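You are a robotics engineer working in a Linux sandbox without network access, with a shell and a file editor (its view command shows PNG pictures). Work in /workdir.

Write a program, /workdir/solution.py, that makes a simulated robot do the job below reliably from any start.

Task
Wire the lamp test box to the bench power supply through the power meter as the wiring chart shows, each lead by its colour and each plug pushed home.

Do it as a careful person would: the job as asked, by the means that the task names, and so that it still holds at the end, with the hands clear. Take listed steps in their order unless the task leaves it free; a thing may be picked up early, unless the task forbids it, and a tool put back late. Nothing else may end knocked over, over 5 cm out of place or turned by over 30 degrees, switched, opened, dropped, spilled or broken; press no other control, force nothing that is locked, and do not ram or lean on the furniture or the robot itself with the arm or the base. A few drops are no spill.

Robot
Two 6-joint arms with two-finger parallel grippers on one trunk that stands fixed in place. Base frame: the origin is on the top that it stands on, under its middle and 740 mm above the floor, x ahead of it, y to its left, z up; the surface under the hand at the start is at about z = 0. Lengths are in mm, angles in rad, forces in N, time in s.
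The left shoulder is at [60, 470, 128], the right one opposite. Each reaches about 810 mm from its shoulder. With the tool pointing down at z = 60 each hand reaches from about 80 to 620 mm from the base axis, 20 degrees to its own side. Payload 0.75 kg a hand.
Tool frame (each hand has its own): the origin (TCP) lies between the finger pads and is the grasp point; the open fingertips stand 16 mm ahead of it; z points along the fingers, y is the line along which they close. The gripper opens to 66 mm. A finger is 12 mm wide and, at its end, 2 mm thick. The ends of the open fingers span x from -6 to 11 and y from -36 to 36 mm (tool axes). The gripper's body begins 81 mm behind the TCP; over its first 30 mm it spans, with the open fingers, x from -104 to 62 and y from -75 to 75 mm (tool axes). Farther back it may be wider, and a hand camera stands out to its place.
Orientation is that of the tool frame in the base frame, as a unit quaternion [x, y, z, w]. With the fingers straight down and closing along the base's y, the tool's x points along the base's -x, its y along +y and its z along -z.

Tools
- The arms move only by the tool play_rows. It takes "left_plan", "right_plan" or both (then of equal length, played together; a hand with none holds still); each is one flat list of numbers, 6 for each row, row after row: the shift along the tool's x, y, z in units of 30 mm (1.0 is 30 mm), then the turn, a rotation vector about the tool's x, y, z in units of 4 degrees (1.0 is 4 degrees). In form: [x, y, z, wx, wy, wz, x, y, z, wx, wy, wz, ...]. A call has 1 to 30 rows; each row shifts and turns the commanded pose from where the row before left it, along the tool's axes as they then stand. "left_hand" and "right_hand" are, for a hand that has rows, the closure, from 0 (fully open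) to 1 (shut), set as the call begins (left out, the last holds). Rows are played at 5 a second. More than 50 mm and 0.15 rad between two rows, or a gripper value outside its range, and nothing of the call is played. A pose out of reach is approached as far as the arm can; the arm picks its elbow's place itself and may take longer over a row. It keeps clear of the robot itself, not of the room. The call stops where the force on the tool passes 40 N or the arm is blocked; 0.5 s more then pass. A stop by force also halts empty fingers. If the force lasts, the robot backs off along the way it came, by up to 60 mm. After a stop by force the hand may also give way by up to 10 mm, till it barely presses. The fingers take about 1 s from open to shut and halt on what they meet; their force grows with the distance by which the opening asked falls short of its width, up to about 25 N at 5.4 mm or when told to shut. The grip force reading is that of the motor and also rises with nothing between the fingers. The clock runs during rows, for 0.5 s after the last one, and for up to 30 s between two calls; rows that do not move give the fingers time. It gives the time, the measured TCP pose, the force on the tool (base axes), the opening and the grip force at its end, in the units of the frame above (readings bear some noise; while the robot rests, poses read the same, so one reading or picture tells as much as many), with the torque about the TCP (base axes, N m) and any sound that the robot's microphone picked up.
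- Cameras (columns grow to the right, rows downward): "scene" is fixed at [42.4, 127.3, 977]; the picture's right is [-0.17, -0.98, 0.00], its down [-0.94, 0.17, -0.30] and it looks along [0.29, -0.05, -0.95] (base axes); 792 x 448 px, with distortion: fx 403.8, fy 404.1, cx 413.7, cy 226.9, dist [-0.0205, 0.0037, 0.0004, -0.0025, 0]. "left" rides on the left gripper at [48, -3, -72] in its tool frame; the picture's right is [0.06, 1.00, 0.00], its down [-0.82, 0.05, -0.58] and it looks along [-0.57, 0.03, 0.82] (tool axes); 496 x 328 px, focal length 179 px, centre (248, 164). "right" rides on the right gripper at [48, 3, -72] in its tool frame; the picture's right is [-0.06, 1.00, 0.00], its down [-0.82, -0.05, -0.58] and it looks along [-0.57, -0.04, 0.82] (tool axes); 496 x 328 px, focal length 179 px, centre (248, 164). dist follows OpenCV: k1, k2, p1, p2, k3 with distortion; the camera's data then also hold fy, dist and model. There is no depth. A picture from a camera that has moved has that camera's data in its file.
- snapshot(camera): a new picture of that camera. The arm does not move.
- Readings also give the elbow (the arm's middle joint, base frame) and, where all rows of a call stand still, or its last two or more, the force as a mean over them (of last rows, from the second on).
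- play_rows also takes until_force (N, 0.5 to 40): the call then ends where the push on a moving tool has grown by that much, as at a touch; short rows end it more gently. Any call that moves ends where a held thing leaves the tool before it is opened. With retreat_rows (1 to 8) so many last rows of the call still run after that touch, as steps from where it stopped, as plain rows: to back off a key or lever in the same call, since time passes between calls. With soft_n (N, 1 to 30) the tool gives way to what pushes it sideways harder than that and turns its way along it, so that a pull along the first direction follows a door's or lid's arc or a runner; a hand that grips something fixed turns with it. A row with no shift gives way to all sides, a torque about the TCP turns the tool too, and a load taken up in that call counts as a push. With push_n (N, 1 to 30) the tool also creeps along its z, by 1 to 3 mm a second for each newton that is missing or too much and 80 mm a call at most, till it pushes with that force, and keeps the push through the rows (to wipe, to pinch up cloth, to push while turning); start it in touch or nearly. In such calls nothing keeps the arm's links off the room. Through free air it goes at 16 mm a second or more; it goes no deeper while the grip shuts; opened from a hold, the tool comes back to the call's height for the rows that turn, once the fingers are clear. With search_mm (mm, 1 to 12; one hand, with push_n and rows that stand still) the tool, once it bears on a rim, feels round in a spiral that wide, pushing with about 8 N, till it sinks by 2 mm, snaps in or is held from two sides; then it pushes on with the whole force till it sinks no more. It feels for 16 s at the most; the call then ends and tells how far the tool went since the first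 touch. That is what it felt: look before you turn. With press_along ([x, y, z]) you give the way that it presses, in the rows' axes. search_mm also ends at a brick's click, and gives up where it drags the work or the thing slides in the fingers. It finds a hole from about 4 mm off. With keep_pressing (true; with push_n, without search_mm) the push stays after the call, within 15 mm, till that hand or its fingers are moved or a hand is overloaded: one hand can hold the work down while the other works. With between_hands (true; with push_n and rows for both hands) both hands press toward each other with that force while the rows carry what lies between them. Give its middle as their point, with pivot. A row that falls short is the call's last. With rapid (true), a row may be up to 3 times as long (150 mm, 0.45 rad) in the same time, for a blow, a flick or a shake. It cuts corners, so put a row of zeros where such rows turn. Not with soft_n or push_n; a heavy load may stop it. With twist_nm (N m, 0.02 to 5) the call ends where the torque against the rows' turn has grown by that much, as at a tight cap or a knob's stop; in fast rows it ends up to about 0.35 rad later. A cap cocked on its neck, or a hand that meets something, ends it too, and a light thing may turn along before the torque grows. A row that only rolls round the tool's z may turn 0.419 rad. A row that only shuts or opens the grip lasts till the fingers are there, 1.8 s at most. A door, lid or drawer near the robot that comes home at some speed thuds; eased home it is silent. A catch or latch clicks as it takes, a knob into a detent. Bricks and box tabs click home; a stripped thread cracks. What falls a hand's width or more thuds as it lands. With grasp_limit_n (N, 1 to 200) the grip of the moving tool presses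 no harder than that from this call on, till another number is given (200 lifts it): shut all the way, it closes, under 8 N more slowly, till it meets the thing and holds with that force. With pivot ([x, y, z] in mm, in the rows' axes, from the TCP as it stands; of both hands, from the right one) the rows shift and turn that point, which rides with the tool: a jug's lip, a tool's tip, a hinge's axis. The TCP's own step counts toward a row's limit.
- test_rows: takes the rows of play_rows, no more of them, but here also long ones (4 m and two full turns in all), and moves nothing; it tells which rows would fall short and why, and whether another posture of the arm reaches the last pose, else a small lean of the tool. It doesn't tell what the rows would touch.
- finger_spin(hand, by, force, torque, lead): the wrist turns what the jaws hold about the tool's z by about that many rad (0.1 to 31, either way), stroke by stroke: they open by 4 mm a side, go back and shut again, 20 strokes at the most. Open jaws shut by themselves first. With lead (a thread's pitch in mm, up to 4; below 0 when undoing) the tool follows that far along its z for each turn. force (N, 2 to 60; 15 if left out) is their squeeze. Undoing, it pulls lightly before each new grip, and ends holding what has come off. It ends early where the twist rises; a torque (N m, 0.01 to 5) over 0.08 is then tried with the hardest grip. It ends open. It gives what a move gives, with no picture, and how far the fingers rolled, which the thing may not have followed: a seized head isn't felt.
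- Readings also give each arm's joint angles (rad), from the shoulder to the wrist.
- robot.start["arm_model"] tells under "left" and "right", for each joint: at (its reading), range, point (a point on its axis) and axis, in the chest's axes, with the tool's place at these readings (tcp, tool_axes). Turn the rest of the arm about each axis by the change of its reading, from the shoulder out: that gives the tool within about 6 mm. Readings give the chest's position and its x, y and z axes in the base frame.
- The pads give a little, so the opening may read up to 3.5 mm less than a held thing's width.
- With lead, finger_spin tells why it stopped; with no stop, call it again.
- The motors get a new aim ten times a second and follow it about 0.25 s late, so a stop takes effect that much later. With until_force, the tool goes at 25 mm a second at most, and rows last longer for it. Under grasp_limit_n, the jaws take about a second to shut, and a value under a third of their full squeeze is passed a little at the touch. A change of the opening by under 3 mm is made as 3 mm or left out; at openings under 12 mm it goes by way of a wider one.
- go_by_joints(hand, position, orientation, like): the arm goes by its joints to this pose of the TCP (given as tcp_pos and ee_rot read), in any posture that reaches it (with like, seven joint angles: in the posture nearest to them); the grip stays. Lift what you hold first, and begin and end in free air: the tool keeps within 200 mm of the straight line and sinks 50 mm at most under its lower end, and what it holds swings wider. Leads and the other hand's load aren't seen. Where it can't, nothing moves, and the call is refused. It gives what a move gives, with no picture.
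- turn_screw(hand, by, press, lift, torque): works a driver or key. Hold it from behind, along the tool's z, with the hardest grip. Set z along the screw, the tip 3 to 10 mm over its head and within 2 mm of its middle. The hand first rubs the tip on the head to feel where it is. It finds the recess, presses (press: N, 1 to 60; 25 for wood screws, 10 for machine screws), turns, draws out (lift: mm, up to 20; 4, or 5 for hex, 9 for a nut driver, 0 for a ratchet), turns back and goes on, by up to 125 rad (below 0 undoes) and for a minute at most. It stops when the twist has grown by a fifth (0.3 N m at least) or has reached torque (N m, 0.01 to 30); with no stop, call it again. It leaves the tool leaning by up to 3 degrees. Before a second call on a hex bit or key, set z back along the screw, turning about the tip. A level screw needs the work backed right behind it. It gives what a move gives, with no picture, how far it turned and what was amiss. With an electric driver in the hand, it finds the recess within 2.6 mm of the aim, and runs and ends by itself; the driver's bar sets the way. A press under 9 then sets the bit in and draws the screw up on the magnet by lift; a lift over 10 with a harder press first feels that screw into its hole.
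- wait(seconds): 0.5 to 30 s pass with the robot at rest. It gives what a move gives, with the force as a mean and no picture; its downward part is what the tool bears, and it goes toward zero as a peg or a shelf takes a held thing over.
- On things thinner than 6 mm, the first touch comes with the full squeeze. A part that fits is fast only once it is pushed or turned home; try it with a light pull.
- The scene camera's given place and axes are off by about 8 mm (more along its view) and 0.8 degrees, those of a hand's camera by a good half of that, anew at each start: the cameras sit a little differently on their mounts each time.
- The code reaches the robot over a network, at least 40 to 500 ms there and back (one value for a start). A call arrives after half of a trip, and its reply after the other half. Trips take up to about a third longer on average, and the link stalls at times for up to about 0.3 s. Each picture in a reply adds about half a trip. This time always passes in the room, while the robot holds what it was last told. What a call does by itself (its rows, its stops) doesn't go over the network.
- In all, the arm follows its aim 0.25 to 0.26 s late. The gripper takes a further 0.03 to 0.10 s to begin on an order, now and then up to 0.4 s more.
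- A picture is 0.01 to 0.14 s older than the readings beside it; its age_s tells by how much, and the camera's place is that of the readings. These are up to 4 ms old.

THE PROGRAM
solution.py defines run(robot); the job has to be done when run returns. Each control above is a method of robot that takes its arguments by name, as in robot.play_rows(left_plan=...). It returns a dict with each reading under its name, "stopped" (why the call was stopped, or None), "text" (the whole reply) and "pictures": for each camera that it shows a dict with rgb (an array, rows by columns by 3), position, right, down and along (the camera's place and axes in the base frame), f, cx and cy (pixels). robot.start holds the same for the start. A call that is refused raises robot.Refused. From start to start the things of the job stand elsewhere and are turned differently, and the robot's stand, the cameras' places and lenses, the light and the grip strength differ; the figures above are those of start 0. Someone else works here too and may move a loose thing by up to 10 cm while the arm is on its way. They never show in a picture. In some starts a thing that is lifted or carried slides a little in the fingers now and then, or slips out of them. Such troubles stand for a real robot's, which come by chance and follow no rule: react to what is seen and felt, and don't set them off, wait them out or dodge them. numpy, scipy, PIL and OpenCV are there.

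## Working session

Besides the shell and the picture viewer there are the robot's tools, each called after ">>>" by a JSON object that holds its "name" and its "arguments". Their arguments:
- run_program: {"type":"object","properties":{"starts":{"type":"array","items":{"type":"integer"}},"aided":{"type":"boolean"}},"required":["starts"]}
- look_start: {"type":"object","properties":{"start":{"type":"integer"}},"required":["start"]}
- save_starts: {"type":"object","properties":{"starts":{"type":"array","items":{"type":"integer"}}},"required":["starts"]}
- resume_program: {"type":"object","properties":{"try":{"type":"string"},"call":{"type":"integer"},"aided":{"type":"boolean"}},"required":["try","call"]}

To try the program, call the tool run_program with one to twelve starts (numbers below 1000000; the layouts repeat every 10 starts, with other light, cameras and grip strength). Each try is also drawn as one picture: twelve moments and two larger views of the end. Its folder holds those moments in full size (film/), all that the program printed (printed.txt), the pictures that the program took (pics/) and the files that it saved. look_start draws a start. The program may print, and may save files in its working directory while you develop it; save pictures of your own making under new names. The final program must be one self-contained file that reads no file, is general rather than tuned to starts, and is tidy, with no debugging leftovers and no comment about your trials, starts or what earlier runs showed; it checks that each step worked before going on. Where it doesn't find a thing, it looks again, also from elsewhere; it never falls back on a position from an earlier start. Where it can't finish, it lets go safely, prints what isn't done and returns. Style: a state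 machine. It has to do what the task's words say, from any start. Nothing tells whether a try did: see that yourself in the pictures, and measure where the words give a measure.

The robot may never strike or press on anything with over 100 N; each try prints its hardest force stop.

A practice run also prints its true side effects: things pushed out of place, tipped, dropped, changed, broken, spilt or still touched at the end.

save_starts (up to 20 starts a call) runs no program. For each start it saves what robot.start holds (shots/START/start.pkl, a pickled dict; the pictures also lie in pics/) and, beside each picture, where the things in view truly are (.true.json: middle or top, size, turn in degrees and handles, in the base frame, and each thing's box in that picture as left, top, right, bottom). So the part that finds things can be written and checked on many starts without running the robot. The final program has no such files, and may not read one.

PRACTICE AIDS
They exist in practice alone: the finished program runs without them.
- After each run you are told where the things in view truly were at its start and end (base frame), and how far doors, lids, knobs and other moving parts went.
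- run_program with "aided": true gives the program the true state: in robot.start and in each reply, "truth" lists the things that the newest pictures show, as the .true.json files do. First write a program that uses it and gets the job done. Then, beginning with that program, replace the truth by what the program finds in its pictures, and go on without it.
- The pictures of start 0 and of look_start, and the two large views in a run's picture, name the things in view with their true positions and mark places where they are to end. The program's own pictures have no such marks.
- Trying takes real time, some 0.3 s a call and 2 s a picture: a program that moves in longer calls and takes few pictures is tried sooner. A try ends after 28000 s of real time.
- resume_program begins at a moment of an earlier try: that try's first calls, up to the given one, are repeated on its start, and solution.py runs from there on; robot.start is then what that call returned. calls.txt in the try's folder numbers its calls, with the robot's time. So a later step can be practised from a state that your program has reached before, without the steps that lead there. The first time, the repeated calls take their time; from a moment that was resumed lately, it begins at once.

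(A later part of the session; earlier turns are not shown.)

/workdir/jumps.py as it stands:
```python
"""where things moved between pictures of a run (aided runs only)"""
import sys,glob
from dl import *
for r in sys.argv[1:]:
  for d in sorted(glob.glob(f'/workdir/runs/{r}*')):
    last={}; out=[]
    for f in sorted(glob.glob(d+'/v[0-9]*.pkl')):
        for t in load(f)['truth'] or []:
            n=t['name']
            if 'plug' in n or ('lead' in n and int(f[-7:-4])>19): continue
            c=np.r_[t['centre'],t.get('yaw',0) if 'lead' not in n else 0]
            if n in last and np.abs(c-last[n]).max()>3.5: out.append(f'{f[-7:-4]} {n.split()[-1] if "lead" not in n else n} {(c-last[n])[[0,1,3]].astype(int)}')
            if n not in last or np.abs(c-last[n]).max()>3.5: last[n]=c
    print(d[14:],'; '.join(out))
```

>>> {"name": "run_program", "arguments": {"starts": [20,21,32,23,24,25,26,27,28,29], "aided": true}}

```text
start 20: the program ran to its end; ended at 717 s after 430 calls; force stops 0; side effects: none; picture: runs/025_start20/film.png
truly, at the start (base frame, mm): red test lead middle [312.0, 253.0, 3.0]; red banana plug middle [315.0, 150.0, 6.0], turned 12.0 degrees; red banana plug middle [354.0, 159.0, 6.0], turned -165.0 degrees; black test lead middle [213.0, 285.0, 3.0]; black banana plug middle [201.0, 183.0, 6.0], turned -9.0 degrees; black banana plug middle [240.0, 186.0, 6.0], turned 2.0 degrees; yellow test lead middle [326.0, -42.0, 3.0]; yellow banana plug middle [297.0, 57.0, 6.0], turned 2.0 degrees; yellow banana plug middle [337.0, 60.0, 6.0], turned 4.0 degrees; blue test lead middle [194.0, -83.0, 3.0]; blue banana plug middle [189.0, 20.0, 6.0], turned 177.0 degrees; blue banana plug middle [229.0, 14.0, 6.0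], turned 179.0 degrees; bench power supply middle [479.0, 270.0, 66.0], turned -90.0 degrees; blue workshop t-shirt middle [328.0, -493.0, 44.0], its own corners (two of the hem, then the upper outer ends) [[422.0, -484.0, 4.0], [318.0, -512.0, 2.0], [409.0, -364.0, 12.0], [397.0, -552.0, 1.0]], the middle of its top edge [218.0, -460.0, 4.0], 12% lying open; power meter middle [485.0, 100.0, 51.0], turned -90.0 degrees; lamp test box middle [446.0, -70.0, 48.0], turned -93.0 degrees
truly, at the end (base frame, mm): red test lead middle [305.0, 227.0, 19.0]; red banana plug middle [401.0, 164.0, 36.0], turned 89.0 degrees; red banana plug middle [401.0, 290.0, 36.0], turned 89.0 degrees; black test lead middle [305.0, 189.0, 20.0]; black banana plug middle [401.0, 126.0, 36.0], turned 88.0 degrees; black banana plug middle [401.0, 250.0, 36.0], turned 88.0 degrees; yellow test lead middle [288.0, 29.0, 20.0]; yellow banana plug middle [401.0, 74.0, 36.0], turned 135.0 degrees; yellow banana plug middle [363.0, -45.0, 36.0], turned -94.0 degrees; blue test lead middle [286.0, -11.0, 22.0]; blue banana plug middle [401.0, 36.0, 36.0], turned 91.0 degrees; blue banana plug middle [360.0, -86.0, 36.0], turned -94.0 degrees; blue workshop t-shirt middle [328.0, -493.0, 44.0], its own corners (two of the hem, then the upper outer ends) [[422.0, -484.0, 4.0], [318.0, -512.0, 2.0], [409.0, -364.0, 12.0], [397.0, -552.0, 1.0]], the middle of its top edge [218.0, -460.0, 4.0], 12% lying open; bench power supply middle [480.0, 270.0, 66.0], turned -90.0 degrees; power meter middle [486.0, 100.0, 51.0], turned -90.0 degrees; lamp test box middle [446.0, -70.0, 48.0], turned -93.0 degrees
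all eight plugs are home

start 21: the program ran to its end; ended at 1150 s after 771 calls; force stops 2, the hardest at 44 N; side effects: none; picture: runs/025_start21/film.png
truly, at the start (base frame, mm): red test lead middle [323.0, 354.0, 3.0]; red banana plug middle [310.0, 251.0, 6.0], turned 3.0 degrees; red banana plug middle [350.0, 254.0, 6.0], turned -175.0 degrees; black test lead middle [244.0, 319.0, 3.0]; black banana plug middle [228.0, 217.0, 6.0], turned -10.0 degrees; black banana plug middle [268.0, 218.0, 6.0], turned 0.0 degrees; yellow test lead middle [334.0, -58.0, 3.0]; yellow banana plug middle [322.0, 44.0, 6.0], turned -8.0 degrees; yellow banana plug middle [362.0, 41.0, 6.0], turned -6.0 degrees; blue test lead middle [289.0, 62.0, 3.0]; blue banana plug middle [308.0, 163.0, 6.0], turned 165.0 degrees; blue banana plug middle [345.0, 149.0, 6.0], turned -84.0 degrees; blue workshop t-shirt middle [328.0, -443.0, 44.0], its own corners (two of the hem, then the upper outer ends) [[422.0, -434.0, 4.0], [318.0, -462.0, 2.0], [409.0, -314.0, 12.0], [397.0, -502.0, 1.0]], the middle of its top edge [218.0, -410.0, 4.0], 12% lying open; bench power supply middle [479.0, 320.0, 66.0], turned -90.0 degrees; power meter middle [485.0, 150.0, 51.0], turned -90.0 degrees; lamp test box middle [475.0, -17.0, 48.0], turned -91.0 degrees
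truly, at the end (base frame, mm): red test lead middle [292.0, 232.0, 19.0]; red banana plug middle [401.0, 207.0, 36.0], turned 88.0 degrees; red banana plug middle [370.0, 306.0, 36.0], turned -64.0 degrees; black test lead middle [298.0, 202.0, 20.0]; black banana plug middle [401.0, 168.0, 36.0], turned 90.0 degrees; black banana plug middle [388.0, 270.0, 36.0], turned 116.0 degrees; yellow test lead middle [299.0, 65.0, 21.0]; yellow banana plug middle [401.0, 116.0, 36.0], turned -91.0 degrees; yellow banana plug middle [390.0, 2.0, 36.0], turned -91.0 degrees; blue test lead middle [299.0, 25.0, 20.0]; blue banana plug middle [401.0, 78.0, 36.0], turned 91.0 degrees; blue banana plug middle [390.0, -38.0, 36.0], turned -91.0 degrees; blue workshop t-shirt middle [328.0, -443.0, 44.0], its own corners (two of the hem, then the upper outer ends) [[422.0, -434.0, 4.0], [318.0, -462.0, 2.0], [409.0, -314.0, 12.0], [397.0, -502.0, 1.0]], the middle of its top edge [218.0, -410.0, 4.0], 12% lying open; bench power supply middle [451.0, 322.0, 66.0], turned -65.0 degrees; power meter middle [486.0, 143.0, 51.0], turned -90.0 degrees
back_off: the blue plug does not go home
back_off: the socket of the supply is not where it was seen
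lay_down: the left hand was stopped on its way: stopped in row 14 (left hand): the held thing left the tool; the commanded pose is now the measured one
back_off: the black plug does not go home
back_off: the black plug does not go home
back_off: the black plug does not go home
all eight plugs are home

start 32: the program ran to its end; ended at 896 s after 635 calls; force stops 0; side effects: none; picture: runs/025_start32/film.png
truly, at the start (base frame, mm): red test lead middle [387.0, 300.0, 3.0]; red banana plug middle [320.0, 222.0, 6.0], turned -30.0 degrees; red banana plug middle [355.0, 202.0, 6.0], turned 152.0 degrees; black test lead middle [235.0, 168.0, 3.0]; black banana plug middle [204.0, 70.0, 6.0], turned -19.0 degrees; black banana plug middle [244.0, 66.0, 6.0], turned -9.0 degrees; yellow test lead middle [344.0, -110.0, 3.0]; yellow banana plug middle [319.0, -10.0, 6.0], turned -1.0 degrees; yellow banana plug middle [359.0, -8.0, 6.0], turned 2.0 degrees; blue test lead middle [244.0, -212.0, 3.0]; blue banana plug middle [223.0, -111.0, 6.0], turned -174.0 degrees; blue banana plug middle [263.0, -111.0, 6.0], turned -172.0 degrees; bench power supply middle [479.0, 220.0, 66.0], turned -90.0 degrees; lamp test box middle [476.0, -125.0, 48.0], turned -93.0 degrees; power meter middle [485.0, 50.0, 51.0], turned -90.0 degrees
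truly, at the end (base frame, mm): red test lead middle [305.0, 176.0, 19.0]; red banana plug middle [401.0, 114.0, 36.0], turned 89.0 degrees; red banana plug middle [400.0, 239.0, 36.0], turned -87.0 degrees; black test lead middle [305.0, 138.0, 20.0]; black banana plug middle [401.0, 76.0, 36.0], turned 88.0 degrees; black banana plug middle [401.0, 199.0, 36.0], turned 87.0 degrees; yellow test lead middle [300.0, 14.0, 15.0]; yellow banana plug middle [401.0, 24.0, 36.0], turned 89.0 degrees; yellow banana plug middle [373.0, 70.0, 6.0], turned 103.0 degrees; blue test lead middle [300.0, -73.0, 19.0]; blue banana plug middle [401.0, -14.0, 36.0], turned -108.0 degrees; blue banana plug middle [390.0, -141.0, 36.0], turned -93.0 degrees; blue workshop t-shirt middle [328.0, -542.0, 44.0], its own corners (two of the hem, then the upper outer ends) [[422.0, -534.0, 4.0], [318.0, -562.0, 2.0], [409.0, -414.0, 12.0], [397.0, -602.0, 1.0]], the middle of its top edge [218.0, -510.0, 4.0], 12% lying open; bench power supply middle [480.0, 219.0, 66.0], turned -90.0 degrees; lamp test box middle [476.0, -125.0, 48.0], turned -93.0 degrees; power meter middle [486.0, 50.0, 51.0], turned -90.0 degrees
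back_off: the yellow plug does not go home
back_off: the yellow plug does not go home
pick: something lies in the way of the fingers
back_off: the yellow plug does not go home
pick: something lies in the way of the fingers
take_hold: a finger has landed on something
take_hold: a finger has landed on something
choose_shift: a yellow plug cannot be reached
not done: no plug is home in [('lamp', 0)]

start 23: the program ran to its end; ended at 707 s after 412 calls; force stops 0; side effects: none; picture: runs/025_start23/film.png
truly, at the start (base frame, mm): red test lead middle [332.0, 402.0, 3.0]; red banana plug middle [299.0, 304.0, 6.0], turned -8.0 degrees; red banana plug middle [339.0, 299.0, 6.0], turned 174.0 degrees; black test lead middle [263.0, 289.0, 3.0]; black banana plug middle [235.0, 189.0, 6.0], turned -14.0 degrees; black banana plug middle [275.0, 186.0, 6.0], turned -7.0 degrees; yellow test lead middle [278.0, -22.0, 3.0]; yellow banana plug middle [299.0, 79.0, 6.0], turned -24.0 degrees; yellow banana plug middle [336.0, 63.0, 6.0], turned -24.0 degrees; blue test lead middle [334.0, 104.0, 7.0]; blue banana plug middle [310.0, 204.0, 6.0], turned -1.0 degrees; blue banana plug middle [350.0, 204.0, 6.0], turned 0.0 degrees; blue workshop t-shirt middle [328.0, -443.0, 44.0], its own corners (two of the hem, then the upper outer ends) [[422.0, -434.0, 4.0], [318.0, -462.0, 2.0], [409.0, -314.0, 12.0], [397.0, -502.0, 1.0]], the middle of its top edge [218.0, -410.0, 4.0], 12% lying open; bench power supply middle [479.0, 320.0, 66.0], turned -90.0 degrees; power meter middle [485.0, 150.0, 51.0], turned -90.0 degrees
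truly, at the end (base frame, mm): red test lead middle [305.0, 277.0, 19.0]; red banana plug middle [401.0, 214.0, 36.0], turned 88.0 degrees; red banana plug middle [401.0, 340.0, 36.0], turned -89.0 degrees; black test lead middle [305.0, 239.0, 20.0]; black banana plug middle [401.0, 176.0, 36.0], turned 88.0 degrees; black banana plug middle [401.0, 300.0, 36.0], turned 90.0 degrees; yellow test lead middle [304.0, 63.0, 20.0]; yellow banana plug middle [401.0, 124.0, 36.0], turned 93.0 degrees; yellow banana plug middle [400.0, 5.0, 36.0], turned -91.0 degrees; blue test lead middle [305.0, 23.0, 20.0]; blue banana plug middle [401.0, 86.0, 36.0], turned 95.0 degrees; blue banana plug middle [400.0, -35.0, 36.0], turned -93.0 degrees; blue workshop t-shirt middle [328.0, -443.0, 44.0], its own corners (two of the hem, then the upper outer ends) [[422.0, -434.0, 4.0], [318.0, -462.0, 2.0], [409.0, -314.0, 12.0], [397.0, -502.0, 1.0]], the middle of its top edge [218.0, -410.0, 4.0], 12% lying open; bench power supply middle [480.0, 320.0, 66.0], turned -90.0 degrees; power meter middle [486.0, 150.0, 51.0], turned -90.0 degrees
all eight plugs are home

start 24: the program ran to its end; ended at 514 s after 330 calls; force stops 0; side effects: none; picture: runs/025_start24/film.png
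truly, at the start (base frame, mm): red test lead middle [248.0, 286.0, 3.0]; red banana plug middle [279.0, 188.0, 6.0], turned 28.0 degrees; red banana plug middle [314.0, 207.0, 6.0], turned -150.0 degrees; black test lead middle [202.0, 178.0, 3.0]; black banana plug middle [228.0, 78.0, 6.0], turned 13.0 degrees; black banana plug middle [264.0, 96.0, 6.0], turned 23.0 degrees; yellow test lead middle [370.0, -118.0, 3.0]; yellow banana plug middle [302.0, -40.0, 6.0], turned 29.0 degrees; yellow banana plug middle [336.0, -20.0, 6.0], turned 30.0 degrees; blue test lead middle [247.0, -149.0, 3.0]; blue banana plug middle [189.0, -64.0, 6.0], turned -152.0 degrees; blue banana plug middle [226.0, -48.0, 6.0], turned -149.0 degrees; lamp test box middle [485.0, -115.0, 48.0], turned -90.0 degrees; power meter middle [485.0, 50.0, 51.0], turned -90.0 degrees; bench power supply middle [468.0, 227.0, 66.0], turned -91.0 degrees
truly, at the end (base frame, mm): red test lead middle [306.0, 185.0, 20.0]; red banana plug middle [401.0, 114.0, 36.0], turned 89.0 degrees; red banana plug middle [399.0, 254.0, 36.0], turned 87.0 degrees; black test lead middle [305.0, 146.0, 20.0]; black banana plug middle [401.0, 76.0, 36.0], turned 87.0 degrees; black banana plug middle [398.0, 214.0, 36.0], turned 88.0 degrees; yellow test lead middle [306.0, -40.0, 19.0]; yellow banana plug middle [401.0, 24.0, 36.0], turned 95.0 degrees; yellow banana plug middle [400.0, -94.0, 36.0], turned -91.0 degrees; blue test lead middle [303.0, -74.0, 22.0]; blue banana plug middle [401.0, -14.0, 36.0], turned 93.0 degrees; blue banana plug middle [399.0, -134.0, 36.0], turned 108.0 degrees; blue workshop t-shirt middle [328.0, -543.0, 44.0], its own corners (two of the hem, then the upper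 outer ends) [[422.0, -534.0, 4.0], [318.0, -562.0, 2.0], [409.0, -414.0, 12.0], [397.0, -602.0, 1.0]], the middle of its top edge [218.0, -510.0, 4.0], 12% lying open; bench power supply middle [478.0, 231.0, 66.0], turned -92.0 degrees; lamp test box middle [485.0, -115.0, 48.0], turned -90.0 degrees; power meter middle [486.0, 50.0, 51.0], turned -90.0 degrees
all eight plugs are home

start 25: the program ran to its end; ended at 846 s after 526 calls; force stops 0; side effects: none; picture: runs/025_start25/film.png
truly, at the start (base frame, mm): red test lead middle [346.0, 239.0, 3.0]; red banana plug middle [331.0, 137.0, 6.0], turned 2.0 degrees; red banana plug middle [371.0, 139.0, 6.0], turned -175.0 degrees; black test lead middle [293.0, 313.0, 3.0]; black banana plug middle [220.0, 240.0, 6.0], turned -47.0 degrees; black banana plug middle [253.0, 218.0, 6.0], turned -37.0 degrees; yellow test lead middle [317.0, -96.0, 3.0]; yellow banana plug middle [323.0, 8.0, 6.0], turned -18.0 degrees; yellow banana plug middle [362.0, -2.0, 6.0], turned -16.0 degrees; blue test lead middle [178.0, -20.0, 3.0]; blue banana plug middle [158.0, 81.0, 6.0], turned -175.0 degrees; blue banana plug middle [198.0, 81.0, 6.0], turned -172.0 degrees; bench power supply middle [442.0, 273.0, 66.0], turned -90.0 degrees; lamp test box middle [485.0, -65.0, 48.0], turned -90.0 degrees; power meter middle [485.0, 100.0, 51.0], turned -90.0 degrees
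truly, at the end (base frame, mm): red test lead middle [305.0, 234.0, 19.0]; red banana plug middle [401.0, 164.0, 36.0], turned 86.0 degrees; red banana plug middle [398.0, 301.0, 36.0], turned -93.0 degrees; black test lead middle [303.0, 194.0, 20.0]; black banana plug middle [401.0, 126.0, 36.0], turned 89.0 degrees; black banana plug middle [394.0, 261.0, 36.0], turned -96.0 degrees; yellow test lead middle [304.0, 17.0, 20.0]; yellow banana plug middle [401.0, 74.0, 36.0], turned -175.0 degrees; yellow banana plug middle [400.0, -45.0, 36.0], turned -91.0 degrees; blue test lead middle [323.0, -14.0, 22.0]; blue banana plug middle [401.0, 36.0, 36.0], turned -91.0 degrees; blue banana plug middle [400.0, -85.0, 36.0], turned -91.0 degrees; blue workshop t-shirt middle [328.0, -493.0, 44.0], its own corners (two of the hem, then the upper outer ends) [[422.0, -484.0, 4.0], [318.0, -512.0, 2.0], [409.0, -364.0, 12.0], [397.0, -552.0, 1.0]], the middle of its top edge [218.0, -460.0, 4.0], 12% lying open; bench power supply middle [475.0, 274.0, 66.0], turned -95.0 degrees; power meter middle [486.0, 100.0, 51.0], turned -90.0 degrees; lamp test box middle [485.0, -65.0, 48.0], turned -90.0 degrees
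back_off: the socket of the supply is not where it was seen
all eight plugs are home

start 26: the program ran to its end; ended at 1088 s after 631 calls; force stops 0; side effects: none; picture: runs/025_start26/film.png
truly, at the start (base frame, mm): red test lead middle [267.0, 379.0, 3.0]; red banana plug middle [309.0, 285.0, 6.0], turned 35.0 degrees; red banana plug middle [342.0, 309.0, 6.0], turned -143.0 degrees; black test lead middle [215.0, 301.0, 3.0]; black banana plug middle [182.0, 203.0, 6.0], turned -21.0 degrees; black banana plug middle [221.0, 198.0, 6.0], turned -10.0 degrees; yellow test lead middle [320.0, 85.0, 3.0]; yellow banana plug middle [316.0, 188.0, 6.0], turned -20.0 degrees; yellow banana plug middle [355.0, 182.0, 6.0], turned -10.0 degrees; blue test lead middle [288.0, -3.0, 4.0]; blue banana plug middle [273.0, 101.0, 6.0], turned 178.0 degrees; blue banana plug middle [315.0, 94.0, 6.0], turned 167.0 degrees; blue workshop t-shirt middle [328.0, -443.0, 44.0], its own corners (two of the hem, then the upper outer ends) [[422.0, -434.0, 4.0], [318.0, -462.0, 2.0], [409.0, -314.0, 12.0], [397.0, -502.0, 1.0]], the middle of its top edge [218.0, -410.0, 4.0], 12% lying open; bench power supply middle [479.0, 320.0, 66.0], turned -90.0 degrees; power meter middle [485.0, 150.0, 51.0], turned -90.0 degrees
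truly, at the end (base frame, mm): red test lead middle [305.0, 275.0, 19.0]; red banana plug middle [401.0, 214.0, 36.0], turned 88.0 degrees; red banana plug middle [400.0, 338.0, 36.0], turned -88.0 degrees; black test lead middle [304.0, 236.0, 20.0]; black banana plug middle [401.0, 176.0, 36.0], turned 87.0 degrees; black banana plug middle [399.0, 298.0, 36.0], turned -91.0 degrees; yellow test lead middle [304.0, 63.0, 20.0]; yellow banana plug middle [401.0, 124.0, 36.0], turned 92.0 degrees; yellow banana plug middle [400.0, 5.0, 36.0], turned -91.0 degrees; blue test lead middle [323.0, 35.0, 25.0]; blue banana plug middle [401.0, 86.0, 36.0], turned -94.0 degrees; blue banana plug middle [400.0, -35.0, 36.0], turned -91.0 degrees; blue workshop t-shirt middle [328.0, -443.0, 44.0], its own corners (two of the hem, then the upper outer ends) [[422.0, -434.0, 4.0], [318.0, -462.0, 2.0], [409.0, -314.0, 12.0], [397.0, -502.0, 1.0]], the middle of its top edge [218.0, -410.0, 4.0], 12% lying open; bench power supply middle [480.0, 319.0, 66.0], turned -89.0 degrees; power meter middle [486.0, 150.0, 51.0], turned -90.0 degrees
find_plugs: no loose blue plug was found
find_plugs: no loose blue plug was found
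find_plugs: no loose blue plug was found
find_plugs: no loose blue plug was found
all eight plugs are home

start 27: the program ran to its end; ended at 618 s after 416 calls; force stops 0; side effects: none; picture: runs/025_start27/film.png
truly, at the start (base frame, mm): red test lead middle [347.0, 377.0, 3.0]; red banana plug middle [312.0, 280.0, 6.0], turned -9.0 degrees; red banana plug middle [352.0, 274.0, 6.0], turned 173.0 degrees; black test lead middle [261.0, 243.0, 3.0]; black banana plug middle [194.0, 165.0, 6.0], turned -39.0 degrees; black banana plug middle [228.0, 145.0, 6.0], turned -32.0 degrees; yellow test lead middle [319.0, 26.0, 3.0]; yellow banana plug middle [331.0, 129.0, 6.0], turned -21.0 degrees; yellow banana plug middle [369.0, 116.0, 6.0], turned -19.0 degrees; blue test lead middle [205.0, -100.0, 3.0]; blue banana plug middle [195.0, 3.0, 6.0], turned 179.0 degrees; blue banana plug middle [235.0, -1.0, 6.0], turned -178.0 degrees; lamp test box middle [485.0, -65.0, 48.0], turned -90.0 degrees; power meter middle [485.0, 100.0, 51.0], turned -90.0 degrees; bench power supply middle [479.0, 270.0, 66.0], turned -90.0 degrees
truly, at the end (base frame, mm): red test lead middle [305.0, 224.0, 20.0]; red banana plug middle [401.0, 164.0, 36.0], turned -88.0 degrees; red banana plug middle [400.0, 289.0, 36.0], turned -89.0 degrees; black test lead middle [304.0, 187.0, 22.0]; black banana plug middle [401.0, 125.0, 36.0], turned 87.0 degrees; black banana plug middle [401.0, 248.0, 36.0], turned 70.0 degrees; yellow test lead middle [304.0, 14.0, 21.0]; yellow banana plug middle [401.0, 73.0, 36.0], turned 92.0 degrees; yellow banana plug middle [400.0, -45.0, 36.0], turned -91.0 degrees; blue test lead middle [305.0,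 -24.0, 19.0]; blue banana plug middle [401.0, 36.0, 36.0], turned -91.0 degrees; blue banana plug middle [400.0, -85.0, 36.0], turned -92.0 degrees; blue workshop t-shirt middle [328.0, -493.0, 44.0], its own corners (two of the hem, then the upper outer ends) [[422.0, -484.0, 4.0], [318.0, -512.0, 2.0], [409.0, -364.0, 12.0], [397.0, -552.0, 1.0]], the middle of its top edge [218.0, -460.0, 4.0], 12% lying open; bench power supply middle [480.0, 269.0, 66.0], turned -90.0 degrees; power meter middle [486.0, 100.0, 51.0], turned -90.0 degrees; lamp test box middle [485.0, -65.0, 48.0], turned -90.0 degrees
all eight plugs are home

start 28: the program ran to its end; ended at 705 s after 355 calls; force stops 0; side effects: none; picture: runs/025_start28/film.png
truly, at the start (base frame, mm): red test lead middle [283.0, 332.0, 3.0]; red banana plug middle [290.0, 227.0, 6.0], turned 20.0 degrees; red banana plug middle [328.0, 242.0, 6.0], turned -158.0 degrees; black test lead middle [237.0, 429.0, 3.0]; black banana plug middle [210.0, 330.0, 6.0], turned -17.0 degrees; black banana plug middle [250.0, 327.0, 6.0], turned -5.0 degrees; yellow test lead middle [269.0, -81.0, 3.0]; yellow banana plug middle [306.0, 15.0, 6.0], turned -36.0 degrees; yellow banana plug middle [340.0, -6.0, 6.0], turned -33.0 degrees; blue test lead middle [168.0, -48.0, 3.0]; blue banana plug middle [175.0, 55.0, 6.0], turned 171.0 degrees; blue banana plug middle [214.0, 45.0, 6.0], turned 173.0 degrees; blue workshop t-shirt middle [328.0, -443.0, 44.0], its own corners (two of the hem, then the upper outer ends) [[422.0, -434.0, 4.0], [318.0, -462.0, 2.0], [409.0, -314.0, 12.0], [397.0, -502.0, 1.0]], the middle of its top edge [218.0, -410.0, 4.0], 12% lying open; bench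 power supply middle [479.0, 320.0, 66.0], turned -90.0 degrees; power meter middle [485.0, 150.0, 51.0], turned -90.0 degrees
truly, at the end (base frame, mm): red test lead middle [306.0, 282.0, 19.0]; red banana plug middle [401.0, 214.0, 36.0], turned 88.0 degrees; red banana plug middle [401.0, 340.0, 36.0], turned -86.0 degrees; black test lead middle [305.0, 239.0, 20.0]; black banana plug middle [401.0, 176.0, 36.0], turned 88.0 degrees; black banana plug middle [401.0, 300.0, 36.0], turned 90.0 degrees; yellow test lead middle [305.0, 63.0, 20.0]; yellow banana plug middle [401.0, 124.0, 36.0], turned 92.0 degrees; yellow banana plug middle [400.0, -1.0, 36.0], turned -92.0 degrees; blue test lead middle [324.0, 34.0, 24.0]; blue banana plug middle [401.0, 86.0, 36.0], turned -92.0 degrees; blue banana plug middle [399.0, -41.0, 36.0], turned -93.0 degrees; blue workshop t-shirt middle [328.0, -443.0, 44.0], its own corners (two of the hem, then the upper outer ends) [[422.0, -434.0, 4.0], [318.0, -462.0, 2.0], [409.0, -314.0, 12.0], [397.0, -502.0, 1.0]], the middle of its top edge [218.0, -410.0, 4.0], 12% lying open; bench power supply middle [480.0, 320.0, 66.0], turned -90.0 degrees; power meter middle [486.0, 150.0, 51.0], turned -90.0 degrees
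take_hold: a finger has landed on something
all eight plugs are home

start 29: the program ran to its end; ended at 1260 s after 685 calls; force stops 0; side effects: none; picture: runs/025_start29/film.png
truly, at the start (base frame, mm): red test lead middle [351.0, 172.0, 3.0]; red banana plug middle [302.0, 81.0, 6.0], turned -18.0 degrees; red banana plug middle [341.0, 70.0, 6.0], turned 165.0 degrees; black test lead middle [328.0, 293.0, 3.0]; black banana plug middle [306.0, 192.0, 6.0], turned -11.0 degrees; black banana plug middle [346.0, 192.0, 6.0], turned -4.0 degrees; yellow test lead middle [337.0, -115.0, 3.0]; yellow banana plug middle [315.0, -14.0, 6.0], turned 0.0 degrees; yellow banana plug middle [355.0, -14.0, 6.0], turned 0.0 degrees; blue test lead middle [245.0, -97.0, 3.0]; blue banana plug middle [196.0, -6.0, 6.0], turned -157.0 degrees; blue banana plug middle [234.0, 6.0, 6.0], turned -155.0 degrees; bench power supply middle [466.0, 232.0, 66.0], turned -84.0 degrees; lamp test box middle [443.0, -154.0, 48.0], turned -117.0 degrees; power meter middle [485.0, 50.0, 51.0], turned -90.0 degrees
truly, at the end (base frame, mm): red test lead middle [309.0, 176.0, 20.0]; red banana plug middle [401.0, 114.0, 36.0], turned 89.0 degrees; red banana plug middle [401.0, 256.0, 36.0], turned -88.0 degrees; black test lead middle [308.0, 156.0, 21.0]; black banana plug middle [401.0, 76.0, 36.0], turned 88.0 degrees; black banana plug middle [401.0, 217.0, 36.0], turned -91.0 degrees; yellow test lead middle [302.0, -15.0, 24.0]; yellow banana plug middle [401.0, 24.0, 36.0], turned -89.0 degrees; yellow banana plug middle [374.0, -91.0, 36.0], turned -119.0 degrees; blue test lead middle [288.0, -45.0, 23.0]; blue banana plug middle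 [401.0, -14.0, 36.0], turned 92.0 degrees; blue banana plug middle [360.0, -129.0, 36.0], turned -118.0 degrees; blue workshop t-shirt middle [328.0, -542.0, 44.0], its own corners (two of the hem, then the upper outer ends) [[422.0, -534.0, 4.0], [318.0, -562.0, 2.0], [409.0, -414.0, 12.0], [397.0, -602.0, 1.0]], the middle of its top edge [218.0, -510.0, 4.0], 12% lying open; bench power supply middle [480.0, 237.0, 66.0], turned -90.0 degrees; lamp test box middle [444.0, -151.0, 48.0], turned -118.0 degrees; power meter middle [486.0, 50.0, 51.0], turned -90.0 degrees
back_off: the socket of the supply is not where it was seen
back_off: the red plug does not go home
find_plugs: no loose black plug was found
take_hold: the fingers did not close on the black plug alone
all eight plugs are home
```

```bash
cd /workdir && cat sm.py; cat src/z_dev.py; python jumps.py 025 2>&1 | head -60
```

```text
import sys,glob,re
short=lambda s:re.sub(r' +',' ',s).replace('[ ','[').replace(' ]',']').replace('. ',' ').replace('.]',']')
only='-t' in sys.argv
for r in [a for a in sys.argv[1:] if a[0]!='-']:
  for d in sorted(glob.glob(f'/workdir/runs/{r}*')):
    print('#####',d[14:]); L=open(d+'/log.txt').read().splitlines(); last=''; out=''; bad=False; v=''
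    def flush():
        if out and (bad or not only): print(out)
    for l in L:
        if l.startswith('== '): call=l.split()[3]
        if l.startswith('      * '): v=l.split()[2]
        if l.startswith('   tip error'): last=short(l[13:])
        if l.startswith('move '):
            flush(); bad=False; w=short(l[5:]).replace('tilt 24 ','').replace(' 6]',']').replace("('",'').replace("', ",'').replace(')','').replace('left','L').replace('right','R')
            out=f'@{call} {v} '+re.sub(r' cost.*','',w)
        elif l.startswith('entered'):
            g=float(l.split()[1].split('>')[-1]); out+=f' E{g:.0f}' if g<-6 else f' MISS{last}{l.split()[1]}'; bad|=g>=-6
        elif l.startswith('pushed'): out+=' P'+l.split()[1] if 'snap' in l else ''; 
        elif l.startswith('TROUBLE'): out+=' T:'+v+' '+re.sub(r'\b(the|plug|is|was) ','',l[8:])[:38]; bad=True
        elif l.startswith(('lay','NOTE')): out+=' '+short(re.sub(r'\.\d+','',l)).replace('NOTE ','')
        elif 'stopped' in l or 'heard: pop' in l or 'thud' in l or 'ended' in l:
            t=l[l.index(' w ')+8:] if ' w ' in l else l
            out+=' {'+l.split()[1]+':'+re.sub(r'\(.*?\)|stopped in row|the ','',t)[:40].strip()+'}'; bad=True
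        elif l.startswith(('Traceback','  File')) or 'Error' in l: out+='\n'+l; bad=True
    flush()


# ---- development only
import os, pickle, time, traceback, copy
np.set_printoptions(suppress=True, linewidth=220, legacy='1.25')
_dev = dict(calls=0, pics=0, log=None, t=0, truth=None, t0=time.time())
def log(*a):
    if _dev['log'] is None: _dev['log'] = open('log.txt', 'a', buffering=1)
    print(*a, file=_dev['log'])
class Counted:
    def __init__(s, robot): s._r = robot; s.start = robot.start; s.Refused = robot.Refused
    def __getattr__(s, name):
        f = getattr(s._r, name)
        def call(**kw):
            _dev['calls'] += 1; r = f(**kw); _dev['t'] = r.get('t', _dev['t'])
            if name == 'snapshot': _dev['truth'] = r.get('truth')
            return r
        return call
def trace(arm, reply):
    skip = ('t:', 'chest') + tuple(h + k for h in ('left', 'right') for k in ('_tcp', '_ee', '_force', '_moment', '_width', '_gripper', '_joint', '_elbow', ' joints allow', '_mean'))
    extra = [l for l in reply['text'].split('\n') if l and not l.startswith(skip) and 'stops so far' not in l]
    log(f"      . {_dev['calls']} {arm.name[0]}", arm.tool()[0].round(1), 'lead', ((arm.aim - arm.joints) * 1000).round().astype(int), 'F', arm.force, 'w', arm.opening, *extra)
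def dump(view, picture):
    _dev['pics'] += 1; view.n = _dev['pics']
    pickle.dump(dict(picture=picture, arm=copy.deepcopy(view.arm), joints=view.joints, opening=view.opening, truth=_dev['truth']), open(f'v{view.n:03d}.pkl', 'wb'))
    cv2.imwrite(f'v{view.n:03d}.png', picture['rgb'][:, :, ::-1])
    log(f"      * {_dev['calls']} v{view.n:03d} {view.arm.name}")
def note(view, plug=None, socket=None):
    u = view.project(plug.middle + 8 * plug.axis); k = 4
    M = np.array([[k, 0, 160 - k * u[0]], [0, k, 240 - k * u[1]]])
    im = cv2.warpAffine((255 * (view.rgb[:, :, ::-1] / 255) ** .7).astype(np.uint8), M, (320, 480), flags=cv2.INTER_CUBIC)
    def draw(P, c):
        for p in P: cv2.circle(im, tuple(np.rint(((p - u) * k + [160, 240]) * 4).astype(int).tolist()), 3, c, -1, cv2.LINE_AA, 2)
    for cone in (PLUG_SHELL[0], PLUG_SHELL[1], PLUG_PIN):
        P = view.project(cone_points(plug, cone)); draw(P[cv2.convexHull(P.astype(np.float32), returnPoints=False).ravel()], (0, 255, 0))
    if socket:
        a = np.linspace(0, 6.283, 24)[:, None]
        draw(view.project(socket[0] + COLLAR_RADIUS * (np.cos(a) * level(socket[1] + np.pi / 2) + np.sin(a) * UP)), (255, 255, 0)); draw([view.project(socket[0])], (255, 255, 0))
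    cv2.putText(im, f'v{view.n:03d}', (4, 470), 0, .6, (255, 0, 255), 1)
    cv2.imwrite(f'n{view.n:03d}.png', im)
def truth_gap(job):
    T = _dev['truth'] or []; arm = job.move.arm; p = job.grip.plug(*arm.tool())
    c = [t for t in T if t['name'] == job.colour + ' banana plug']
    if c:
        t = min(c, key=lambda t: np.linalg.norm(t['centre'] - p.middle))
        log('   true plug', t['centre'], t['tilt'] - 90, 'mine', (p.middle + 2.5 * p.axis).round(1), round(np.arcsin(p.axis[2]) / DEG, 1), 'socket', job.socket.round(1))
def plugs_true(job, colour, arm, tag=''):
    job.body.look(arm); T = list(_dev['truth'] or [])
    log(tag, [(t['centre'], t['tilt']) for t in T if t['name'] == colour + ' banana plug'], [t['centre'] for t in T if t['name'] == colour + ' test lead'])
def show_grip(g): return (g.middle @ tool_axes(0, g.tilt).T).round(1), round(g.tilt / DEG, 1), round(g.swing / DEG, 1)
def mark(job, state):
    log(f"== {state.__name__} call {_dev['calls']} t {_dev['t']} real {time.time() - _dev['t0']:.0f}")
    robot, job.body.robot = job.body.robot, None
    try: pickle.dump(({k: v for k, v in job.__dict__.items() if k != 'survey'}, state.__name__, _dev['pics']), open(f"state{_dev['calls']:04d}_{state.__name__}.pkl", 'wb'))
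    except Exception as e: log('no state saved', e)
    job.body.robot = robot
def dev_run(robot):
    import sys, types
    mod = sys.modules.setdefault(Job.__module__, types.ModuleType(Job.__module__))
    for c in (Arm, Body, Box, Plug, Grip, Move, View, Bench): setattr(mod, c.__name__, c)
    job = Job.__new__(Job) if RESUME else Job(robot)
    if RESUME:
        d, name, _dev['pics'] = pickle.load(open('/workdir/runs/' + RESUME, 'rb')); job.__dict__.update(d); job.body.robot = robot
        _dev['calls'] = int(RESUME.split('state')[-1][:4]); job.survey = getattr(job, name)
    try: experiment(job) if 'experiment' in globals() else job.run()
    except Exception: log(traceback.format_exc()); print(traceback.format_exc()[-300:])
025_start20 
025_start21 137 supply [-34   2  -3]; 138 supply [-48 -34  14]; 138 meter [ -7 -11   5]; 140 supply [-5  0  5]; 160 supply [20 10  3]; 192 supply [18 11  1]; 197 supply [8 3 3]; 214 supply [13 10  2]; 226 meter [ 8  4 -5]
025_start23 
025_start24 049 supply [ 8  4 -4]
025_start25 102 supply [13  1 -2]; 107 supply [16  0 -5]; 140 supply [4 0 2]
025_start26 
025_start27 
025_start28 
025_start29 035 box [-1  4 -3]; 104 supply [10  3 -2]; 109 supply [ 4  1 -4]
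025_start32 
```

```bash
cd /workdir && cat src/e_robot.py; cat src/c_arm.py
```

```text
# ------------------------------------------------------------------------------------ motion

class Trouble(Exception):
    """A step did not work out."""


class Body:
    """The two arms and what they hear: plays moves, and keeps them clear of the boxes."""

    def __init__(self, robot):
        self.robot = robot
        self.left, self.right = Arm('left', robot.start), Arm('right', robot.start)
        self.boxes = {}
        self.sounds = []

    def other(self, arm):
        return self.right if arm is self.left else self.left

    def seated(self):
        """The plugs that are home, by their terminals."""
        return {(box.name, index): box.plug(index) for box in self.boxes.values() for index in box.filled}

    def look(self, arm):
        reply = self.robot.snapshot(camera=arm.name)
        self.listen(reply)
        picture = reply['pictures'][arm.name]
        view = View(picture, arm, arm.joints.copy(), arm.opening)
        dump(view, picture)  #D
        return view

    def play(self, arm, aims, still=1, closure=None, **options):
        """Play joint aims as rows. Gives why the robot stopped, or None."""
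        steps, last = [], arm.aim
        for aim in aims:
            (start, start_axes), (end, end_axes) = arm.chain(last)[:2], arm.chain(aim)[:2]
            size = max(np.linalg.norm(end - start) / 42, np.linalg.norm(turn_between(start_axes, end_axes)) / 0.13)
            steps += list(np.linspace(last, aim, int(size) + 2)[1:])
            last = aim
        steps += [last] * still
        if closure is not None:
            arm.closure = options[arm.name + '_hand'] = closure
        for first in range(0, len(steps), 30):
            part = [arm.aim] + steps[first:first + 30]
            poses = [arm.chain(aim)[:2] for aim in part]
            rows = [np.r_[axes.T @ (goal - position) / 30, turn_between(axes, goal_axes) / (4 * DEG)]
                    for (position, axes), (goal, goal_axes) in zip(poses, poses[1:])]
            reply = self.robot.play_rows(**{arm.name + '_plan': np.concatenate(rows).tolist()}, **options)
            arm.aim = part[-1]
            self.take(reply)
            trace(arm, reply)  #D
            if reply['stopped']:
                reached = np.argmin([np.abs(aim - arm.lag - arm.joints).max() for aim in part])
                arm.aim = part[reached]
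                if 'now the measured' in reply['text']:
                    self.left.let_go()
                    self.right.let_go()
                return reply['stopped']
        return None

    def take(self, reply):
        self.left.read(reply)
        self.right.read(reply)
        self.listen(reply)

    def listen(self, reply):
        self.sounds += [line for line in reply['text'].splitlines() if 'heard' in line]

    def heard(self, sound):
        """How often a sound has been heard so far."""
        return sum(line.count(sound) for line in self.sounds)

    def follow(self, arm, path, free=True, **options):
        """Move along joint angles, leading each joint by what its friction holds it back."""
        aims, last = [], arm.joints
        for joints in path:
            way = np.where(np.abs(joints - last) > 0.0011, np.sign(joints - last), arm.way)
            arm.lag, arm.way = arm.lag + (way - arm.way) * STICTION, way
            last = np.where(np.abs(joints - last) > 0.0011, joints, last)
            aims.append(joints + arm.lag)
        before = arm.joints  #D
        stopped = self.play(arm, aims, **options)
        log('           moved', ((path[-1] - before) * 1000).round().astype(int), 'miss', ((arm.joints - path[-1]) * 1000).round().astype(int), (arm.tool()[0] - arm.tool(path[-1])[0]).round(1), 'q', arm.joints.round(2))  #D
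        if free and not stopped:
            arm.lag = (arm.aim - arm.joints).clip(-SLACK, SLACK)
            arm.aim = arm.joints + arm.lag
        return stopped

    def go(self, arm, pose, step=12.0, **options):
        path = arm.line(arm.pose(), pose, step)
        if path is None:
            raise Trouble(f'the {arm.name} hand cannot reach its place')
        return self.follow(arm, path, **options)

    def rise(self, arm, height):
        """Lift the hand: straight up if the arm can, else from the shoulder."""
        if height > 2:
            pose = arm.pose()
            self.follow(arm, arm.line(pose, raised(pose, height), 12.0) or [arm.joints - [0, height / 400, 0, 0, 0, 0]])

    def settle(self, arm, pose, within):
        """Close in on a pose. Gives how far from it the tool rests."""
        for _ in range(2):
            if np.linalg.norm(arm.tool()[0] - pose[:3]) < within or self.go(arm, pose, until_force=18):
                break
        return np.linalg.norm(arm.tool()[0] - pose[:3])

    def grip(self, arm, closure):
        return self.play(arm, [], still=2 + int(5 * abs(closure - arm.closure)), closure=closure)

    def lean_on(self, arm, joints, force, point, rows=1, **options):
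        """Aim at joint angles with the lead that puts a force on a point."""
        aim = joints + arm.lag + arm.bracing(joints, force, point)
        return self.play(arm, np.linspace(arm.aim, aim, rows + 1)[1:], **options)

    def relax(self, arm, rows=4):
        """Take the push off an arm without moving it."""
        self.play(arm, np.linspace(arm.aim, arm.joints + arm.lag / 2, rows + 1)[1:], still=0)

    def gap(self, arm, joints, opening=None, alone=False):
        """The least gap between the arm and the bench (which the fingertips may touch), the boxes,
        the trunk, the seated plugs and, unless it is taken to be alone, the other arm."""
        balls, other = arm.balls(joints, arm.opening if opening is None else opening), self.other(arm)
        gaps = [(balls[6:, 2] - balls[6:, 3]).min() + 6, ball_gap(balls, TRUNK)]
        gaps += [(box_distance(balls[:, :3], box) - balls[:, 3]).min() for box in self.boxes.values()]
        gaps += [ball_gap(balls, plug.balls()) for plug in self.seated().values()]
        if not alone:
            gaps.append(ball_gap(balls, other.balls(other.joints, other.opening)) - 8)
        return min(gaps)

    def route(self, arm, goal, step, grip=None):
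        """Joint angles of the shortest clear way to a pose: straight, or up, across and down."""
        start, goal_joints = arm.pose(), arm.joints_for(goal)
        if goal_joints is None:
            return None
        need = min(8.0, self.gap(arm, arm.joints) - 1, self.gap(arm, goal_joints) - 1)
        lowest = min(start[2], goal[2], 70.0) - 2
        choices = []
        for height in (75, 105, 135, 170, 210):
            ends = [raised(pose, max(height - pose[2], 0)) for pose in (start, goal)]
            choices.append(ends)
            for back, tilt in ((40, 10), (90, 0)):
                middle = (ends[0] + ends[1]) / 2
                outward = heading_of(middle[:3] - arm.shoulder)
                heading = outward + (wrap(start[3] - outward) + wrap(goal[3] - outward)) / 2
                choices.append([ends[0], stance(middle[:3] - [back, 0, 0], heading, tilt * DEG), ends[1]])
        for vias in choices:
            corners = [start] + [via for via in vias if np.abs(via - start).max() > 1 and np.abs(via - goal).max() > 1] + [goal]
            legs = [arm.line(first, second, step) for first, second in zip(corners, corners[1:])]
            if any(leg is None for leg in legs):
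                continue
            path = [joints for leg in legs for joints in leg]
            between = [(first + second) / 2 for first, second in zip(path, path[1:])]
            if all(self.passes(arm, joints, need, lowest, grip) for joints in path + between):
                return path
        return None

    def passes(self, arm, joints, need, lowest, grip):
        position, axes = arm.tool(joints)
        if grip and min(box_distance(grip.plug(position, axes).tip, box) for box in self.boxes.values()) < 8:
            return False
        return position[2] > lowest and self.gap(arm, joints) > need

    def travel(self, arm, goal, grip=None, **options):
        path = self.route(arm, goal, 22.0 if grip else 36.0, grip)
        if path is None:
            raise Trouble(f'the {arm.name} hand finds no clear way')
        stopped = self.follow(arm, path, still=2, **options)
        if stopped:
            raise Trouble(f'the {arm.name} hand was stopped on its way: {stopped}')

    def park(self, arm):
        place = stance([270, 400 * arm.side, 215], -0.25 * arm.side, 0.0)
        if np.linalg.norm(arm.tool()[0] - place[:3]) > 25:
            self.travel(arm, place)


# -------------------------------------------------------------------------------------- arms

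UPPER_ARM, ELBOW_BEND, FOREARM, WRIST_TO_TCP = np.hypot(300, 60), np.arctan2(60, 300), 300.0, 199.8
JOINT_LOW = np.array([-3.0, -1.75, 0.52, -2.9, 0.25, -2.95])
JOINT_HIGH = np.array([3.0, 1.17, 2.75, 2.9, 2.12, 2.95])
STIFFNESS = np.array([72.0, 260.0, 250.0, 60.0, 160.0, 40.0])  # of the joints' servos, N m / rad
STICTION = np.array([3.0, 7.0, 7.0, 1.5, 1.5, 3.0]) / 1000  # how far a joint stops short of its aim
SLACK = np.array([12.0, 26.0, 24.0, 22.0, 18.0, 20.0]) / 1000  # the most that a free joint rests off its aim
TRUNK = np.array([(40, 0, height, 25) for height in range(20, 420, 30)], float)  # as balls (x, y, z, radius)


def stance(position, heading, tilt, lean=0.0):
    """A pose of the tool: its place, and the three angles of tool_axes."""
    return np.r_[position, heading, tilt, lean]


def raised(pose, height):
    return pose + [0, 0, height, 0, 0, 0]


def turned_about(pose, pivot, heading, tilt):
    """A pose whose heading and tilt are changed by turning about a point."""
    angles = pose[3:] + [heading, tilt, 0]
    return stance(pivot + tool_axes(*angles) @ tool_axes(*pose[3:]).T @ (pose[:3] - pivot), *angles)


def hand_balls(opening):
    """The hand as balls (x, y, z, radius) in tool axes; the first six are its fingertips."""
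    half = opening / 2
    balls = [(x, side * (half + 1), 14, 2) for x in (-1, 2.5, 6) for side in (-1, 1)]
    for side in (-1, 1):
        for z, thick, width in ((2, 4, 8), (-12, 7, 12), (-27, 10, 17), (-44, 13, 23), (-64, 13, 25)):
            balls += [(1 + x * max(width - thick, 0), side * (half + thick + 1), z, thick + 1) for x in (-1, 1)]
    balls += [(x, y, -94, 16) for x in (-24, 14) for y in (-63, -38, -13, 13, 38, 63)]
    balls += [(48, 0, -80, 17), (-52, 0, -122, 26), (-10, 0, -130, 38), (0, 0, -170, 46), (0, 0, -210, 48)]
    balls += [(-84, y, z, 22) for y in (-11, 11) for z in (-100, -120)]
    return np.array(balls, float)


def block_distance(points, box, low, high):
    local = (points - box.foot) @ rot_z(box.heading)
    beyond = np.maximum(np.array(low) - local, local - np.array(high))
    return np.linalg.norm(beyond.clip(0), axis=-1) + beyond.max(-1).clip(None, 0)


def box_distance(points, box):
    width, depth, height = BOX_SIZE[box.name]
    distance = block_distance(points, box, (0, -width / 2, -50), (depth, width / 2, height))
    if box.name == 'supply':
        knobs = block_distance(points, box, (-13, -55, 63), (0, -31, 117))
        distance = np.minimum(distance, knobs)
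    return distance


def ball_gap(first, second):
    return (np.linalg.norm(first[:, None, :3] - second[:, :3], axis=-1) - first[:, None, 3] - second[:, 3]).min()


class Arm:
    """One arm. Joint angles are as the motors read them; poses are where the tool truly is."""

    def __init__(self, name, reading):
        self.name = name
        self.side = 1 if name == 'left' else -1
        self.shoulder = np.array([60.0, 470.0 * self.side, 128.0])
        self.offsets = np.zeros(6)
        self.read(reading)
        picture = reading['pictures'][name]
        axes = Rotation.from_quat(reading[name + '_ee_rot']).as_matrix()
        given = axes.T @ np.column_stack([picture['right'], picture['down'], picture['along']])
        self.mount = axes.T @ (np.array(picture['position']) - reading[name + '_tcp_pos'])
        self.mount_axes = Rotation.from_matrix(given).as_matrix()
        self.mount_known = False
        self.mount_turn = np.zeros(3)
        self.aim, self.lag, self.way = self.joints.copy(), np.zeros(6), np.zeros(6)
        self.closure = 0.0

    def read(self, reading):
        self.joints = np.delete(np.array(reading[self.name + '_joint angles'], float), 2)
        self.opening = float(reading[self.name + '_width'])
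        self.force = np.array(reading.get(self.name + '_mean force', reading[self.name + '_force']), float)

    def let_go(self):
        """The robot has given up its aim, and holds the arm where it stands."""
        self.aim, self.lag, self.way = self.joints.copy(), np.zeros(6), np.zeros(6)

    def chain(self, angles):
        """The tool's place and axes, the elbow, the wrist, and the joints' axes."""
        way = -self.side
        waist = rot_z(way * angles[0])
        elbow = self.shoulder + UPPER_ARM * waist @ rot_y(angles[1] + ELBOW_BEND) @ UP
        forearm = waist @ rot_y(angles[1] + angles[2])
        wrist = elbow + FOREARM * forearm[:, 2]
        rolled = forearm @ rot_z(way * angles[3])
        axes = rolled @ rot_y(angles[4]) @ rot_z(way * angles[5])
        pivots = np.array([way * UP, waist[:, 1], waist[:, 1], way * forearm[:, 2], rolled[:, 1], way * axes[:, 2]])
        return wrist + WRIST_TO_TCP * axes[:, 2], axes, elbow, wrist, pivots

    def tool(self, joints=None):
        return self.chain((self.joints if joints is None else joints) + self.offsets)[:2]

    def pose(self):
        position, axes = self.tool()
        best = Rotation.from_matrix(axes @ rot_y(np.pi).T).as_euler('ZXY')
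        return stance(position, best[0], -best[2], best[1])

    def camera(self, joints):
        position, axes = self.tool(joints)
        return position + axes @ self.mount, axes @ self.mount_axes @ turn(self.mount_turn)

    def joints_for(self, pose):
        """The joint angles of a pose; None if it is out of reach."""
        way, axes = -self.side, tool_axes(*pose[3:])
        wrist = pose[:3] - WRIST_TO_TCP * axes[:, 2] - self.shoulder
        cosine = (wrist @ wrist - UPPER_ARM ** 2 - FOREARM ** 2) / (2 * UPPER_ARM * FOREARM)
        if abs(cosine) >= 1:
            return None
        bend, azimuth = np.arccos(cosine), heading_of(wrist)
        upper = np.arctan2(np.hypot(*wrist[:2]), wrist[2]) - np.arctan2(FOREARM * np.sin(bend), UPPER_ARM + FOREARM * cosine)
        hand = (rot_z(azimuth) @ rot_y(upper + bend)).T @ axes
        return np.array([way * azimuth, upper - ELBOW_BEND, bend + ELBOW_BEND, way * np.arctan2(hand[1, 2], hand[0, 2]),
                         np.arccos(hand[2, 2]), way * np.arctan2(hand[2, 1], -hand[2, 0])]) - self.offsets

    def room(self, pose):
        """How far a pose keeps from the joints' limits (below 0: out of reach)."""
        joints = self.joints_for(pose)
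        return -1.0 if joints is None else min((joints - JOINT_LOW).min(), (JOINT_HIGH - joints).min())

    def bracing(self, joints, force, point):
        """How far the aims must lead the joints for the soft servos to put a force on a point."""
        _, _, elbow, wrist, pivots = self.chain(joints + self.offsets)
        origins = np.array([self.shoulder, self.shoulder, elbow, wrist, wrist, wrist])
        return np.cross(pivots, point - origins) @ force / 1000 / STIFFNESS

    def balls(self, joints, opening):
        """The hand and the forearm as balls (x, y, z, radius)."""
        position, axes, elbow, wrist, _ = self.chain(joints + self.offsets)
        hand = hand_balls(opening)
        hand[:, :3] = position + hand[:, :3] @ axes.T
        forearm = np.linspace(wrist, elbow, 7)[1:]
        return np.vstack([hand, np.column_stack([forearm, np.full(6, 42.0)])])

    def line(self, start, end, step):
        """Joint angles along a straight move, short enough for one row each; None if out of reach."""
        start, end = start.copy(), end.copy()
        for pose in (start, end):
            outward = heading_of(pose[:3] - WRIST_TO_TCP * tool_axes(*pose[3:])[:, 2] - self.shoulder)
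            pose[3] = outward + wrap(pose[3] - outward)
        change = end - start
        count = int(np.ceil(max(np.linalg.norm(change[:3]) / step, np.linalg.norm(change[3:]) / min(0.11, step / 200), 1)))
        path = [self.joints_for(start + change * k / count) for k in range(count + 1)]
        if any(joints is None for joints in path) or np.abs(np.diff(path, axis=0)).max() > 0.5:
            return None
        inside = (np.array(path[1:]) > JOINT_LOW - 0.05) & (np.array(path[1:]) < JOINT_HIGH + 0.05)
        return path[1:] if inside[len(inside) // 4:].all() else None
```

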